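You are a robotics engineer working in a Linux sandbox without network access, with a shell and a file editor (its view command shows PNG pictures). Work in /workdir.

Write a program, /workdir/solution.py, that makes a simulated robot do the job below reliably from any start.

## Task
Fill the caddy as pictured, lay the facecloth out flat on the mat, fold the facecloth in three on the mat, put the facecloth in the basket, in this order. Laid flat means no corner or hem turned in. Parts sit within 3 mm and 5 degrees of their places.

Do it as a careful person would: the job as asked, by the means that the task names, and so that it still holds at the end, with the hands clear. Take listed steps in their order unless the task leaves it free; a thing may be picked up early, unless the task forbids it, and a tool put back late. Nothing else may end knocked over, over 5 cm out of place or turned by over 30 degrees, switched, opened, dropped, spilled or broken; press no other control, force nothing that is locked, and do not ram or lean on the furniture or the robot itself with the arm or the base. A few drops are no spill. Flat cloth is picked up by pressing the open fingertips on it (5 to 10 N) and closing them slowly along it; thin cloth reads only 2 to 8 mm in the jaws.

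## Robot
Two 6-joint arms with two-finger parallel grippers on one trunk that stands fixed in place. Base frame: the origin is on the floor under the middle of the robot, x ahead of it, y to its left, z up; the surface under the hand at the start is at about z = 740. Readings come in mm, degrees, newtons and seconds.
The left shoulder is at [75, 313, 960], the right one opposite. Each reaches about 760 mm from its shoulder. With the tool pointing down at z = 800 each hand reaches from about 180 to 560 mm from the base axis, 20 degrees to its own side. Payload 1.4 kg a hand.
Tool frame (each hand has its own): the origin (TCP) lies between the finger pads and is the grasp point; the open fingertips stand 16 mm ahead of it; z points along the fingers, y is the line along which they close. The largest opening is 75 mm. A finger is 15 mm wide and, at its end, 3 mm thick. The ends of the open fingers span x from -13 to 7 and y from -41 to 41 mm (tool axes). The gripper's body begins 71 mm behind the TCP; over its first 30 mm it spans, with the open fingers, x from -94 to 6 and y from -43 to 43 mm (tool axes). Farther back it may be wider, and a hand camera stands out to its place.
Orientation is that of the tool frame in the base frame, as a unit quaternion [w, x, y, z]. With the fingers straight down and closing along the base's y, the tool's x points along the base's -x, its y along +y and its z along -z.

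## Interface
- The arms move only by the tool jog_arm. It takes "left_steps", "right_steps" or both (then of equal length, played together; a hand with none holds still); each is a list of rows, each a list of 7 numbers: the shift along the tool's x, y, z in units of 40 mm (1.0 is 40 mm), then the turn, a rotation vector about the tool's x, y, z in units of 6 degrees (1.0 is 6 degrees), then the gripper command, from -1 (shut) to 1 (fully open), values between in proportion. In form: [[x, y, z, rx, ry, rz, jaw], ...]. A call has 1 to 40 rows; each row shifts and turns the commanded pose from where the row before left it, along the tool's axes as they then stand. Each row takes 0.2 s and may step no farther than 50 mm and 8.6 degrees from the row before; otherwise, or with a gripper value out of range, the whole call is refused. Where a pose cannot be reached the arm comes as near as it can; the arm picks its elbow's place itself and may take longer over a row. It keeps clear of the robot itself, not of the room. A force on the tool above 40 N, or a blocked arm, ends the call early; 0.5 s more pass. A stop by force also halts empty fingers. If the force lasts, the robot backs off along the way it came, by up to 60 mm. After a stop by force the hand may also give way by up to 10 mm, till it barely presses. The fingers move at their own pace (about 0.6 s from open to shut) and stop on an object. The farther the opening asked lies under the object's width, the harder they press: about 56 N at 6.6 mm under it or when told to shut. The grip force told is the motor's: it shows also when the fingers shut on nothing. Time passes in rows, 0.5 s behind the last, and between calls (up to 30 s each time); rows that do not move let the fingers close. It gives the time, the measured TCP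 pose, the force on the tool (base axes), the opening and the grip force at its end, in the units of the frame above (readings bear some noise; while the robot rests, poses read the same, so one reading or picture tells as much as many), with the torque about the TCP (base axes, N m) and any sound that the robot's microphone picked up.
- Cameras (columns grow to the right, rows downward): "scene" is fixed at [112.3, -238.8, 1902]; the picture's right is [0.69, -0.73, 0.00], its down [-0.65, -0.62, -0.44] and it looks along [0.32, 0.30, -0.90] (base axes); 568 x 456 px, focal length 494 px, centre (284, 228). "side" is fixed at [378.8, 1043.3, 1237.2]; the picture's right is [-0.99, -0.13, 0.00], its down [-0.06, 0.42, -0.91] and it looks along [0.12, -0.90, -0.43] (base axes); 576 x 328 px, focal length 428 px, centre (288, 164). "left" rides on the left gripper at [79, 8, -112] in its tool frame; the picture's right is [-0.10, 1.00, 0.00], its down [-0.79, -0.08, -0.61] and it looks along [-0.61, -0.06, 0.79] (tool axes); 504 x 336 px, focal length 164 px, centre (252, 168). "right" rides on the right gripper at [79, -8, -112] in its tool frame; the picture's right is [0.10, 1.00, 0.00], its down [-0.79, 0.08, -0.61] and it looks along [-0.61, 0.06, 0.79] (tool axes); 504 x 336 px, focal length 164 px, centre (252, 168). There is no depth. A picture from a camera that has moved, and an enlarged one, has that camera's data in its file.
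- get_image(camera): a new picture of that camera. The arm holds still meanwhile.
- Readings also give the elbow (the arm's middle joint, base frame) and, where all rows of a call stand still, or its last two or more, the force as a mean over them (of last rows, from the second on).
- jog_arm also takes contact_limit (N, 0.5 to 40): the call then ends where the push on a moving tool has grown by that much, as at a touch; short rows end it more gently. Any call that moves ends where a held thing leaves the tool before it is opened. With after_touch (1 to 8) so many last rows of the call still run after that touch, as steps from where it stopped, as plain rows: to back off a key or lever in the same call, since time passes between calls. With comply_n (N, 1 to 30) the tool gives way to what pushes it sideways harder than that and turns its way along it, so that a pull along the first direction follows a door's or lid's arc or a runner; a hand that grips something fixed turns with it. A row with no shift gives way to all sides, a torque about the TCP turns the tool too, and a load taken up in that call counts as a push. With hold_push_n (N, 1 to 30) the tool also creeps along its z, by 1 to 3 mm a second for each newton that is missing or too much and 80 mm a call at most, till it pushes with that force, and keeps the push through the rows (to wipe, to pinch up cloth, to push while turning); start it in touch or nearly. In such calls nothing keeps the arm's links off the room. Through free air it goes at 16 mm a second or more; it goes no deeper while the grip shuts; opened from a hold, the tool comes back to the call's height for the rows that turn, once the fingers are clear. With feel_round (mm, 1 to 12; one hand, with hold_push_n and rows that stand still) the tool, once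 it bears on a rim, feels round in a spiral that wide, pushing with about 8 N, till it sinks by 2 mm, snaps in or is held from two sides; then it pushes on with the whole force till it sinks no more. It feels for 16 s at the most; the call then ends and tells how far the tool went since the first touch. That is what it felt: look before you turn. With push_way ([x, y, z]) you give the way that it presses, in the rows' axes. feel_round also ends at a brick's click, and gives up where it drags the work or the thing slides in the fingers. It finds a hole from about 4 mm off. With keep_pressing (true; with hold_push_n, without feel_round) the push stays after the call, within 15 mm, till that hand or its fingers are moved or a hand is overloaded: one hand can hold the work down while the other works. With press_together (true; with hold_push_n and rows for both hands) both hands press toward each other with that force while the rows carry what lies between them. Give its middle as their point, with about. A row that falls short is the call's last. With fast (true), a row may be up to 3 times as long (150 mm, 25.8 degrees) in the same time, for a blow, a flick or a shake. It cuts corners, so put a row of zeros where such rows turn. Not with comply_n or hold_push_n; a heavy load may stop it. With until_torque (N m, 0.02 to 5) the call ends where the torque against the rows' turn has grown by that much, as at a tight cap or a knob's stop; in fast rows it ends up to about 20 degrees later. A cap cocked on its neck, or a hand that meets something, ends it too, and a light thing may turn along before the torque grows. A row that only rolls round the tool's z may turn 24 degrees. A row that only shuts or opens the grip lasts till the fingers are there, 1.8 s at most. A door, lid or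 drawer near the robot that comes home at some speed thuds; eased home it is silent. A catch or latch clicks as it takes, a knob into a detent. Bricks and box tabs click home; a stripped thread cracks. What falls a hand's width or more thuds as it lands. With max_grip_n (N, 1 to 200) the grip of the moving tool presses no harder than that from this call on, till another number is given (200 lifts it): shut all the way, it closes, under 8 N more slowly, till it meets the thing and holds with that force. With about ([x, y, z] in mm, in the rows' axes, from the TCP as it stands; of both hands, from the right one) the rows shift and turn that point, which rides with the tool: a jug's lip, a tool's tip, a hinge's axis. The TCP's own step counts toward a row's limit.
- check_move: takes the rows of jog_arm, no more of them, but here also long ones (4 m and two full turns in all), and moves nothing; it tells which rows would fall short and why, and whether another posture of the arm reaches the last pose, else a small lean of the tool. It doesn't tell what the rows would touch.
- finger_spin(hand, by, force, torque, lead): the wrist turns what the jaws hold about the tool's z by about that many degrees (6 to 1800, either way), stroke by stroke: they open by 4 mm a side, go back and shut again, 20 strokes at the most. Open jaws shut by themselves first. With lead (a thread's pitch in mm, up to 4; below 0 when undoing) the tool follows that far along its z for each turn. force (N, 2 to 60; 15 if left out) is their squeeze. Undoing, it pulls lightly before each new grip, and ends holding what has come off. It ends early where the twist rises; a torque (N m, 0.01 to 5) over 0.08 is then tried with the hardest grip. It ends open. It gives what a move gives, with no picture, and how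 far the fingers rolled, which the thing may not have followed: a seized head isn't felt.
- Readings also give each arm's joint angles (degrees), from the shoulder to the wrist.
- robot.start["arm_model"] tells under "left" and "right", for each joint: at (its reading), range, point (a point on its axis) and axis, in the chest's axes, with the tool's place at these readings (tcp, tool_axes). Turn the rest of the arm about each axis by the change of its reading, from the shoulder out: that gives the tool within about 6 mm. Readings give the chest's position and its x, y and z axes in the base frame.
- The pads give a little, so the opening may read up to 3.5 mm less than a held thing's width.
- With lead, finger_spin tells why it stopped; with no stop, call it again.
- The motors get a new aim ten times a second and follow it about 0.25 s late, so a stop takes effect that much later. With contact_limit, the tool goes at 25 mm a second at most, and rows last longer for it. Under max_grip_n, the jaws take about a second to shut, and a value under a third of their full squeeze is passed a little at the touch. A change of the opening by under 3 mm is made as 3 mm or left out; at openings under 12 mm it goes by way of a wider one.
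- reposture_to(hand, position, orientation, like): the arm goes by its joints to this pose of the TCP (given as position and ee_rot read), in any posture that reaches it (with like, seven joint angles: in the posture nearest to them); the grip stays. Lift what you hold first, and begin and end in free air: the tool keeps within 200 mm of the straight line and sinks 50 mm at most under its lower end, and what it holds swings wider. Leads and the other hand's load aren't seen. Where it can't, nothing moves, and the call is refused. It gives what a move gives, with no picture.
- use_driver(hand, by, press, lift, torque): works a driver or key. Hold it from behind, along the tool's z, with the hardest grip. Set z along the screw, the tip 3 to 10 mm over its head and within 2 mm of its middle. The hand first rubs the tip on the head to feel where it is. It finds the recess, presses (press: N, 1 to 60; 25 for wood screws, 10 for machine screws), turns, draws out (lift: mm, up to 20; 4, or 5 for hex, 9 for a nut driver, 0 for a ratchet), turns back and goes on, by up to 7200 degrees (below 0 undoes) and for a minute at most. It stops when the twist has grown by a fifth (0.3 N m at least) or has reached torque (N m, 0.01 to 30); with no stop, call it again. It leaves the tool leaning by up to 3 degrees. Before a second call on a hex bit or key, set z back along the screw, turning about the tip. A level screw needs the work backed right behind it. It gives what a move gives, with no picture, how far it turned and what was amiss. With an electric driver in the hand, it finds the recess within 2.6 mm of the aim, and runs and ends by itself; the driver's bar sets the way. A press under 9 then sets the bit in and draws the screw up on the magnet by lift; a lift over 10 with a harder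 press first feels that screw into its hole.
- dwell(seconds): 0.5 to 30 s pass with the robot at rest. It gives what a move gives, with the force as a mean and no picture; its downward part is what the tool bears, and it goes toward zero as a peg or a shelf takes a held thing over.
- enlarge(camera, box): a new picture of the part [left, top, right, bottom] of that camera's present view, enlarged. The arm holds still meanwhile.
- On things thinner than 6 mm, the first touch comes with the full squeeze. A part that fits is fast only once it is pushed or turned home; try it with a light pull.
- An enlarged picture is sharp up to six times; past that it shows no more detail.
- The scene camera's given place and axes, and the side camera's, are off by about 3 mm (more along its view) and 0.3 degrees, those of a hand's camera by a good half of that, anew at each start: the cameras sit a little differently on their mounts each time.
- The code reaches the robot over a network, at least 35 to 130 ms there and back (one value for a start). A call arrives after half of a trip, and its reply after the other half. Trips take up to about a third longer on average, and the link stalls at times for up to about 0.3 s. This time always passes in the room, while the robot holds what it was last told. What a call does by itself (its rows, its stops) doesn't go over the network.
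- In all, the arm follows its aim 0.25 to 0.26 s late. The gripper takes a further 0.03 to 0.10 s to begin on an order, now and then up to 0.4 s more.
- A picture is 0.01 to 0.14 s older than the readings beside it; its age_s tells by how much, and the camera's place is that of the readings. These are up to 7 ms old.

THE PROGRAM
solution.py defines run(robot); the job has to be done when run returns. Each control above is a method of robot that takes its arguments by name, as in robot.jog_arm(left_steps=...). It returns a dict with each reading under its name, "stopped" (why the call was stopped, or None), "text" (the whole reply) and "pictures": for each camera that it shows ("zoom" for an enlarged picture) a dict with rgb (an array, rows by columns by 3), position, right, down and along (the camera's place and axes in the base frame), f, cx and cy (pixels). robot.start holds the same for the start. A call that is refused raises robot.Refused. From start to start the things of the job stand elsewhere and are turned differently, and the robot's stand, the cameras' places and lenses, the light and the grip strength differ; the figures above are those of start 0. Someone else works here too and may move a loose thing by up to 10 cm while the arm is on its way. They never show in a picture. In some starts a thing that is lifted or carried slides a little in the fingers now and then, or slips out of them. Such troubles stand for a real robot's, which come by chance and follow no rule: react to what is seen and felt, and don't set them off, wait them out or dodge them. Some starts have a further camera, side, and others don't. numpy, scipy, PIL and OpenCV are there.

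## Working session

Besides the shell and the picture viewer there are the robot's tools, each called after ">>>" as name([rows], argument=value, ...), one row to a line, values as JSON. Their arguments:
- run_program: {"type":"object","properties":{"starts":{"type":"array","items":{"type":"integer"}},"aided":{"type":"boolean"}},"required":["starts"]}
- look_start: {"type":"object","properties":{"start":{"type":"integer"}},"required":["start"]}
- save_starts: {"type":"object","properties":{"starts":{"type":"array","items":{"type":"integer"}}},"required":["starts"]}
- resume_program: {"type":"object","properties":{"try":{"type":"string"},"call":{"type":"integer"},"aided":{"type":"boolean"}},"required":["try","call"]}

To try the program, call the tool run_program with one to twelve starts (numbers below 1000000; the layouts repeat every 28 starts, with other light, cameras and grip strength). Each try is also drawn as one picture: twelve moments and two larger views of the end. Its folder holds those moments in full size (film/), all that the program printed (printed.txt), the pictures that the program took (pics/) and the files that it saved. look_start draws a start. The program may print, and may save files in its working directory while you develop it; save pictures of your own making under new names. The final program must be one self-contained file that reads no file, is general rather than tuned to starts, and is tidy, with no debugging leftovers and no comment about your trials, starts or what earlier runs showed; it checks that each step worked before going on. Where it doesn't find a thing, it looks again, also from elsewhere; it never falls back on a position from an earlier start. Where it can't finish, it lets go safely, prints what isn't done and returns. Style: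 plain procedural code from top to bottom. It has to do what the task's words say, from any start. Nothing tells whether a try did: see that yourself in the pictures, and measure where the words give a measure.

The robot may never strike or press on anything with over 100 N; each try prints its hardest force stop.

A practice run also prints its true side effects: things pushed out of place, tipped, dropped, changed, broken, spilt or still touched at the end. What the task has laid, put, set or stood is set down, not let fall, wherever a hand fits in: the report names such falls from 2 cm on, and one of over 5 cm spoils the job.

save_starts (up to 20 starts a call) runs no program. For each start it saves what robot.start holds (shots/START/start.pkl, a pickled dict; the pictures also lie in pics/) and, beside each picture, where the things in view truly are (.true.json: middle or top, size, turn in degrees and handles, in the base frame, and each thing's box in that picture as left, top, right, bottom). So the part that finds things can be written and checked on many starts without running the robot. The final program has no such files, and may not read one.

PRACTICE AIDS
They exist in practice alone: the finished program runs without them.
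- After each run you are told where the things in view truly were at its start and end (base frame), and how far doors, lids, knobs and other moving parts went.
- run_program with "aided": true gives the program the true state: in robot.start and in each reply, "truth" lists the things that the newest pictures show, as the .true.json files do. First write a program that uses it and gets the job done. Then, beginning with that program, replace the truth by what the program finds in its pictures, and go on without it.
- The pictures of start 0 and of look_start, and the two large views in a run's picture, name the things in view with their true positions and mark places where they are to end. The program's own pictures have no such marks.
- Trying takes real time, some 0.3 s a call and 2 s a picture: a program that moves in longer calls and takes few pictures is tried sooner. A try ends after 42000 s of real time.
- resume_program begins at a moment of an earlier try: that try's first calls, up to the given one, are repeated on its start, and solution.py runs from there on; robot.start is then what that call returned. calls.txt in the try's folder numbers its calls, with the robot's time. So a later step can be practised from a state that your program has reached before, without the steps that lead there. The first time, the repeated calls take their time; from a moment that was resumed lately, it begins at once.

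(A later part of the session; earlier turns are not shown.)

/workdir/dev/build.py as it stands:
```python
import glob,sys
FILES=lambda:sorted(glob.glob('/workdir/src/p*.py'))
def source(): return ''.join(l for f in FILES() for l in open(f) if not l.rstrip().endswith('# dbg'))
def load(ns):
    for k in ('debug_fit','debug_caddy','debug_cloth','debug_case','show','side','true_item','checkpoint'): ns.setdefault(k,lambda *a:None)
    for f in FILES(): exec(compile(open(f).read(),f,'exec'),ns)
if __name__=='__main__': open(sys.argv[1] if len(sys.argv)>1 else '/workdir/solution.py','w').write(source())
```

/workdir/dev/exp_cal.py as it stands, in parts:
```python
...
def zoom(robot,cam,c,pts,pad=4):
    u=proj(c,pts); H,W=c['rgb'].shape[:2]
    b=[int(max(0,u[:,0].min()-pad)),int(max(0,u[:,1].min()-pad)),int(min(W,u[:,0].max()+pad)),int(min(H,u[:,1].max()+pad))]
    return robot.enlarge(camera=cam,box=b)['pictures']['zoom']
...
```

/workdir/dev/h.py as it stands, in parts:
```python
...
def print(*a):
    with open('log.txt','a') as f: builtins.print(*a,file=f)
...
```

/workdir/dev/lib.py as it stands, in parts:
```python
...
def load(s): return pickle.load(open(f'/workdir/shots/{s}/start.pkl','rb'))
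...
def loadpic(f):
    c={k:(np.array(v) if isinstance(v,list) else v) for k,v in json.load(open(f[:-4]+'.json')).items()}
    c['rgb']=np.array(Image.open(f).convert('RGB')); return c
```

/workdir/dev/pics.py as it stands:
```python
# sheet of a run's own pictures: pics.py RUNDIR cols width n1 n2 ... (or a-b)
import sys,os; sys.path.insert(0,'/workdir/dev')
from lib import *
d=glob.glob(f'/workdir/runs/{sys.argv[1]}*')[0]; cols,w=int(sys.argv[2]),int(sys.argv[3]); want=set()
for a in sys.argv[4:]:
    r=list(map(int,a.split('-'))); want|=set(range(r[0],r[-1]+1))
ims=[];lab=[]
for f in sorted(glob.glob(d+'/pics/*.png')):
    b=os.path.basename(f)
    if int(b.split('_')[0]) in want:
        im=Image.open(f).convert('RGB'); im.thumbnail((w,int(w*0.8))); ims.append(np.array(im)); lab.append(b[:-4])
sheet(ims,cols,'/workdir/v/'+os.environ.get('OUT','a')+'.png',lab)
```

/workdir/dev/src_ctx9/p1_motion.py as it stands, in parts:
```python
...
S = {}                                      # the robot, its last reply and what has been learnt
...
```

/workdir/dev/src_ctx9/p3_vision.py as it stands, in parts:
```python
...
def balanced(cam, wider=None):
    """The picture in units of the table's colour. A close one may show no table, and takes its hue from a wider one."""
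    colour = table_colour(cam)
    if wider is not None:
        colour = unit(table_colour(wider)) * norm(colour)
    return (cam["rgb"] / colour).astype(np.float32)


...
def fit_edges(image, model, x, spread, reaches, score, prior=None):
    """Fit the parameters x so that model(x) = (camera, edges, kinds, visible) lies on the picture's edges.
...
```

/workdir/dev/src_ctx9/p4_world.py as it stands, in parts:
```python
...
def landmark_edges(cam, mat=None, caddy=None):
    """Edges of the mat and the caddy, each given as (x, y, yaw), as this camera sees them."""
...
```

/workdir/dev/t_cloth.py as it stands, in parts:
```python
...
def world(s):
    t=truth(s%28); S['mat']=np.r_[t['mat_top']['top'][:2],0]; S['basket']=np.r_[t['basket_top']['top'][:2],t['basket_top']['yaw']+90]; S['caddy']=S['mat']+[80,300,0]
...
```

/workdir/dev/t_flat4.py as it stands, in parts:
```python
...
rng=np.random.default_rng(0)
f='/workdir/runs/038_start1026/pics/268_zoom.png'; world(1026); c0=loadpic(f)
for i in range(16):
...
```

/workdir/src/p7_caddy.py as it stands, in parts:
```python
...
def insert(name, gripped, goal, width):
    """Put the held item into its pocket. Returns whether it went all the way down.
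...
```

View /workdir/v/a.png

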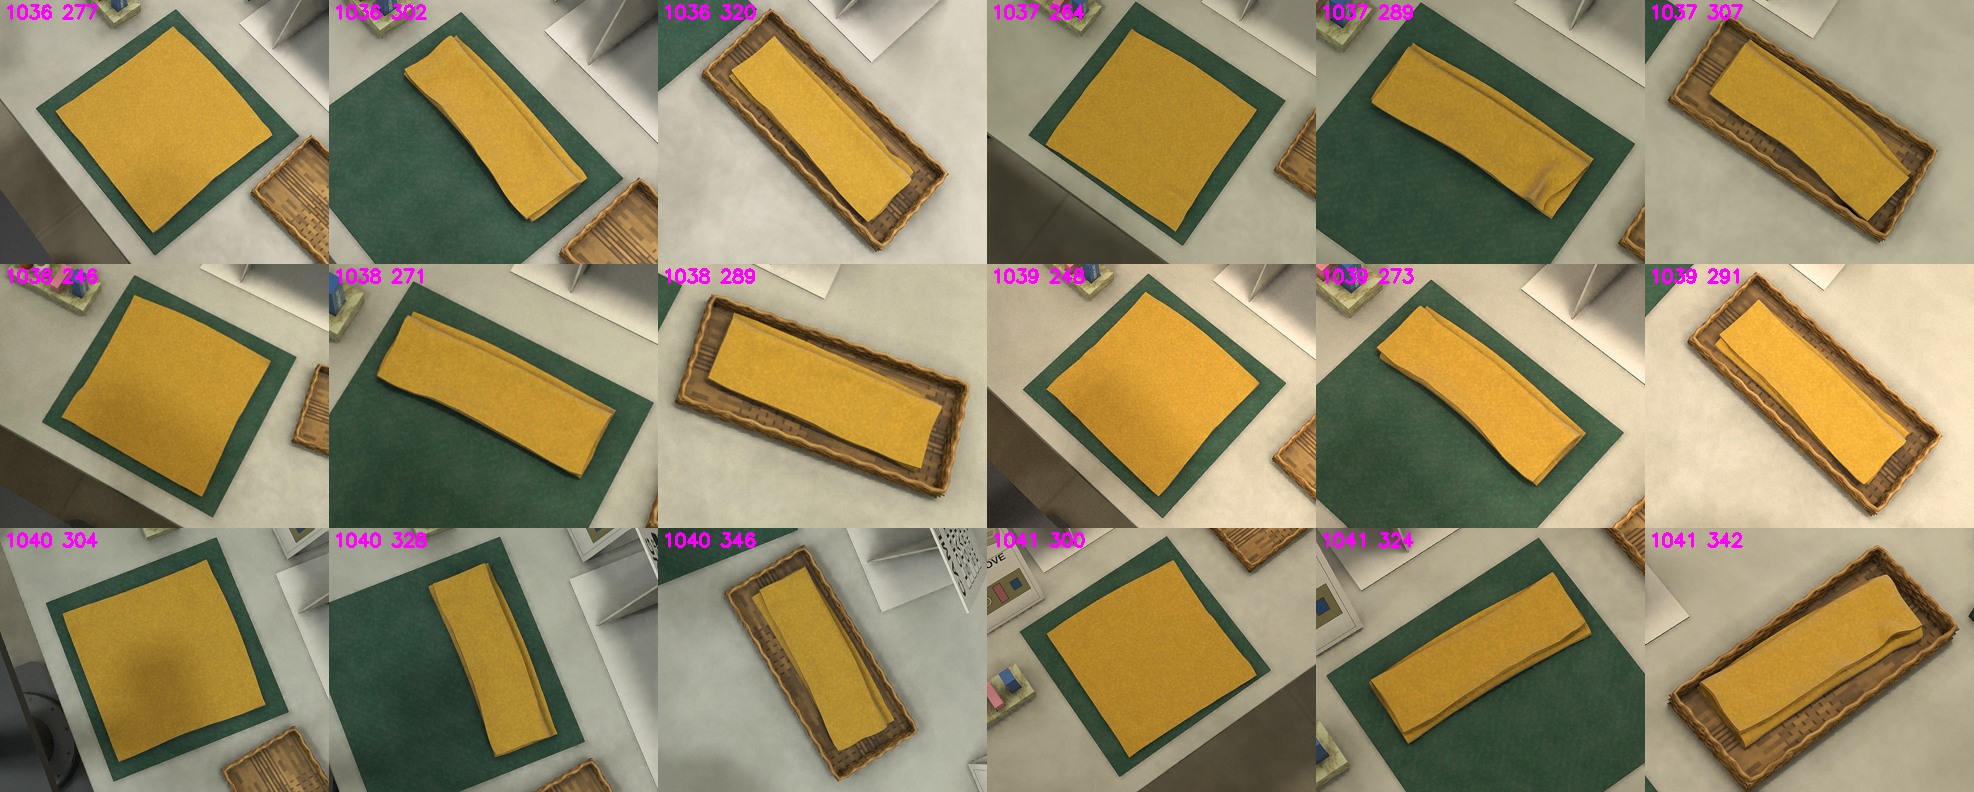

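View /workdir/v/b.png

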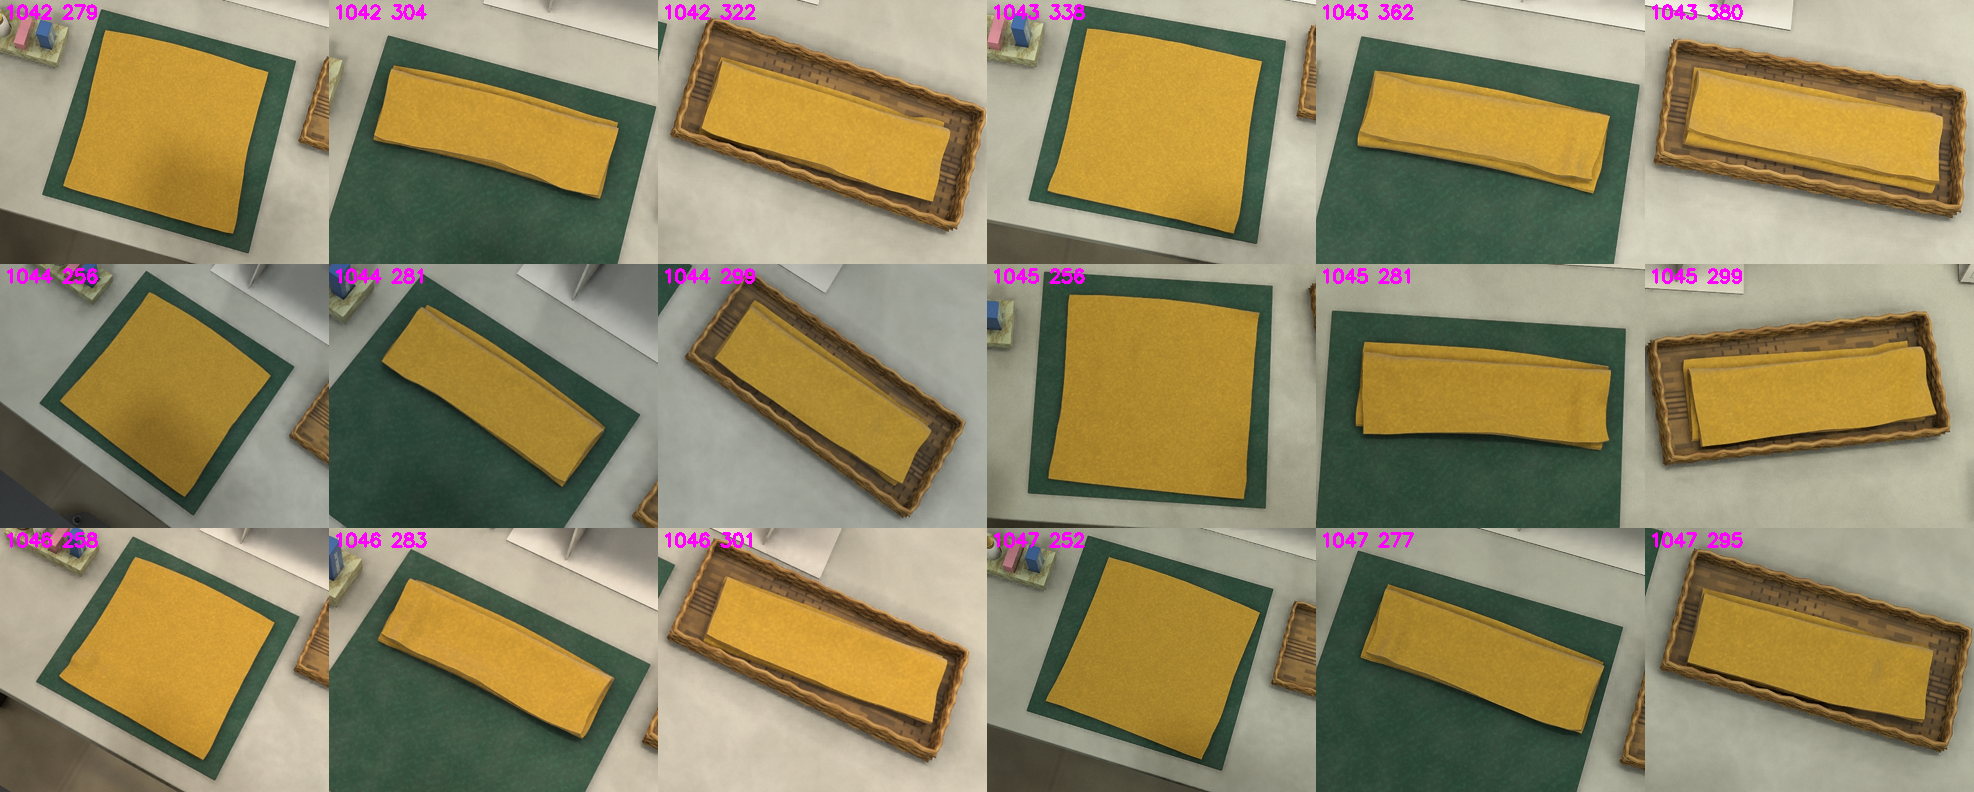

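```bash
cd /workdir && cat > dev/phase.py <<'E'
# per try: number of hand-camera close-ups (caddy phase) and of cloth looks
import sys,os; sys.path.insert(0,'/workdir/dev')
from lib import *
for d in sorted(glob.glob(f'/workdir/runs/{sys.argv[1]}_*')):
    z=sorted(glob.glob(d+'/pics/*zoom.json'),key=lambda f:int(os.path.basename(f).split('_')[0]))
    k=[(int(os.path.basename(f).split('_')[0]),json.load(open(f))['position'][2]<1500) for f in z]
    last=max(n for n,h in k if h)
    print(d.split('start')[-1],'hand zooms',sum(h for n,h in k),'scene zooms before',sum(not h for n,h in k if n<last),'last',last,'after',sum(n>last for n,h in k))
E
python3 dev/phase.py 039; n=$(ls runs/039_start1043/pics/*zoom.png | xargs -n1 basename | sed 's/_zoom.png//' | sort -n | tr '\n' ' '); python3 dev/pics.py 039_start1043 8 240 $n
```

```text
1036 hand zooms 12 scene zooms before 12 last 179 after 9
1037 hand zooms 13 scene zooms before 11 last 192 after 8
1038 hand zooms 12 scene zooms before 12 last 174 after 8
1039 hand zooms 12 scene zooms before 11 last 175 after 8
1040 hand zooms 12 scene zooms before 12 last 171 after 11
1041 hand zooms 13 scene zooms before 17 last 202 after 9
1042 hand zooms 12 scene zooms before 11 last 180 after 9
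1043 hand zooms 13 scene zooms before 12 last 194 after 11
1044 hand zooms 12 scene zooms before 12 last 183 after 8
1045 hand zooms 12 scene zooms before 12 last 184 after 8
1046 hand zooms 12 scene zooms before 12 last 185 after 8
1047 hand zooms 12 scene zooms before 12 last 180 after 8
```

View /workdir/v/a.png

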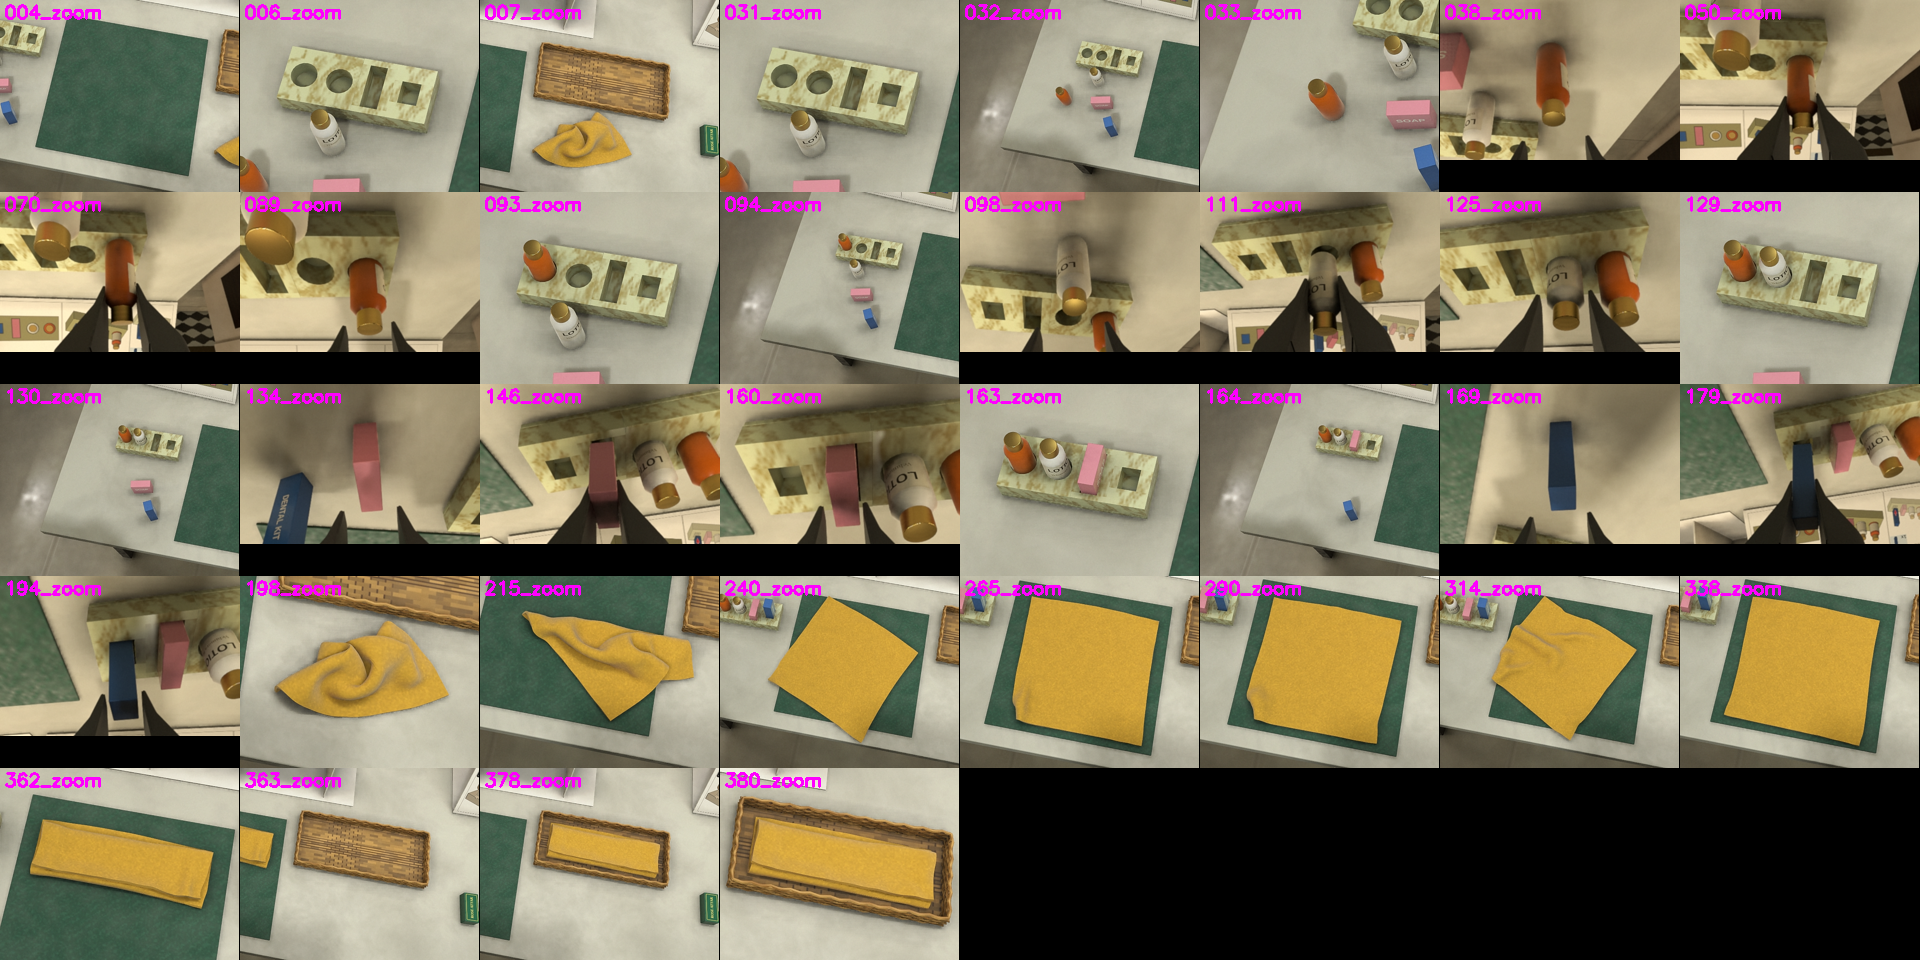

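```bash
cd /workdir && cat > dev/t_shift.py <<'E'
import sys,os; sys.path.insert(0,'/workdir/dev')
from t_cloth import *
import builtins,t_cloth
t_cloth.print=lambda *a:None
np.set_printoptions(precision=1)
world(1043)
for n in ('006','031','093','129','163'):
    c=loadpic(f'/workdir/runs/039_start1043/pics/{n}_zoom.png')
    x,_,found,_=fit_edges(balanced(c),lambda x:landmark_edges(c,caddy=x),S['caddy'].astype(float),[10,10,5],[24,12,6,3,2],landmark_score)
    builtins.print(n,x,found.sum())
E
python3 dev/t_shift.py; z(){ ls runs/039_start$1/pics/*zoom.png | xargs -n1 basename | sed 's/_zoom.png//' | sort -n | awk -v m=$2 '$1+0<=m' | tr '\n' ' '; }; python3 dev/pics.py 039_start1041 8 240 $(z 1041 202); OUT=b python3 dev/pics.py 039_start1037 8 240 $(z 1037 192)
```

```text
006 [603.8 355.8  -0.2] 223
031 [603.9 355.8  -0.2] 226
093 [602.4 356.    0.8] 220
129 [602.3 356.1   0.8] 200
163 [602.3 356.1   0.8] 137
```

View /workdir/v/a.png

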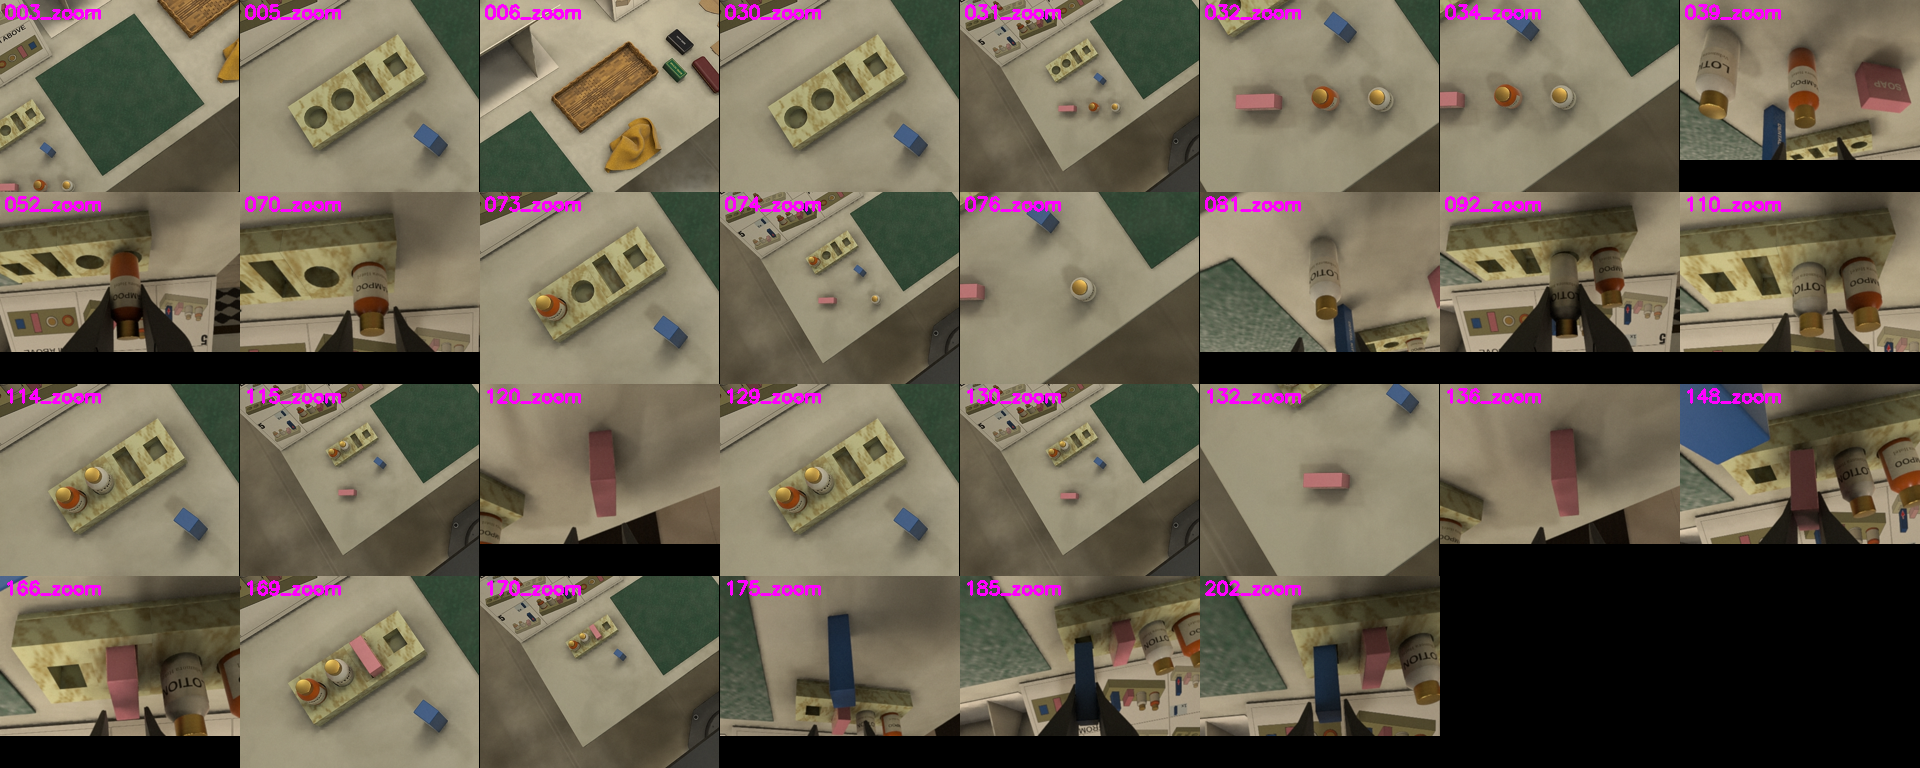

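View /workdir/v/b.png

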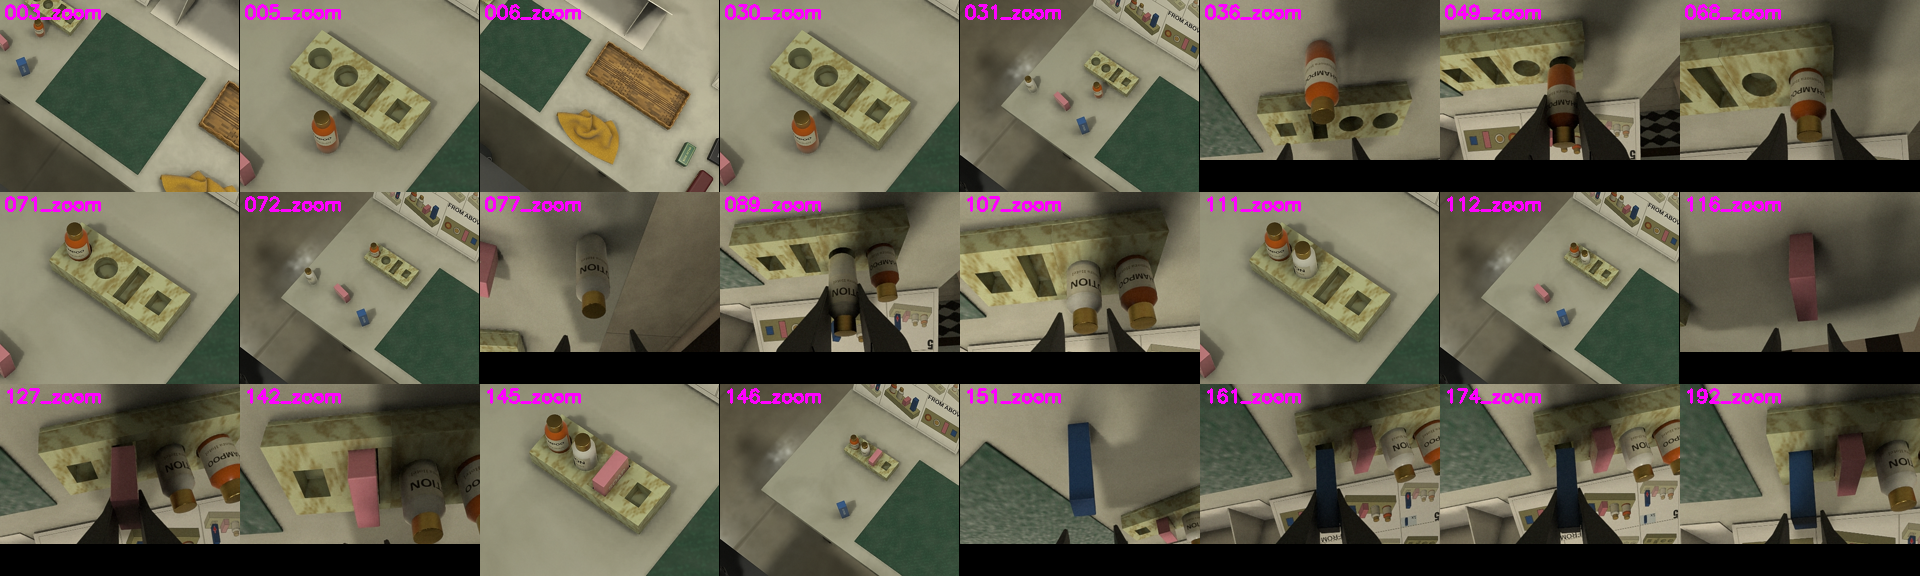

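```bash
cd /workdir && grep -nE "open\(|pickle|dbg|debug|truth|print\(|^import|^from|TODO|start [0-9]|trial|earlier run" solution.py; sed -n 1,45p solution.py; grep -n "#" solution.py | grep -v -- "-----" | cut -c1-170
```

```text
2:from itertools import islice, product
4:import cv2
5:import numpy as np
6:from scipy import ndimage
7:from scipy.spatial.transform import Rotation
145:# What lies between the readings and the truth: joint offsets, shift and tilt of the arm's base,
2096:    print("Done." if undone is None else f"Not done: {undone}.")
"""Fill the toiletry caddy, lay the facecloth flat, fold it in three and put it in the basket."""
from itertools import islice, product

import cv2
import numpy as np
from scipy import ndimage
from scipy.spatial.transform import Rotation

HANDS = ("left", "right")
SIDE = {"left": 1, "right": -1}
JOINTS = [0, 1, 3, 4, 5, 6]                 # the third reading belongs to no real joint
TABLE = 740.0
UP = np.array([0.0, 0.0, 1.0])
TIP = np.array([-3.0, 0.0, 16.0])           # middle of the fingertips, tool frame

S = {}                                      # the robot, its last reply and what has been learnt


# ---------------------------------------------------------------- geometry

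def vec(*values):
    return np.array(values, float)


def norm(v):
    return float(np.linalg.norm(v))


def unit(v):
    return np.asarray(v, float) / max(norm(v), 1e-9)


def at(xy, z):
    return vec(xy[0], xy[1], z)


def rot(v):
    return Rotation.from_rotvec(v).as_matrix()


def rotvec(R):
    return Rotation.from_matrix(R).as_rotvec()


def turn(degrees):
11:JOINTS = [0, 1, 3, 4, 5, 6]                 # the third reading belongs to no real joint
14:TIP = np.array([-3.0, 0.0, 16.0])           # middle of the fingertips, tool frame
16:S = {}                                      # the robot, its last reply and what has been learnt
145:# What lies between the readings and the truth: joint offsets, shift and tilt of the arm's base,
146:# shift and tilt of the hand camera on its mount.
150:FRICTION = vec(0.22, 0.85, 0.6, 0.65, 0.55, 0.55)       # degrees by which each joint trails its command
784:# Each has its origin at the middle of its foot, and its x along the longer side of its pocket.
1307:ITEM_GRIP = 22.0            # newtons: firm, but kind to a carton
1494:CLOTH = 290.0               # side of the facecloth
1654:PINCH = 40.0                            # opening of the fingers before a pinch
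1655:GATHER = PINCH / 2 - 3                  # how far each finger travels in a pinch
1656:SIDE_INSET, HEM_INSET = 26, 17          # where a corner is pinched
1834:SLANT = 28.0                # a cloth laid this far askew offers one of its sides to the hands
1835:TRIES = 40                  # moves allowed for getting the cloth flat
1991:# The way of the pinched hem in a fold: how far short of the far hem, and how high above the cloth.
2029:    # The inner finger rests on the cloth and stays put, while the outer one, rolled lower, sweeps the layers to it.
2060:ROUNDS = 4                  # how often the cloth may be laid out afresh
```

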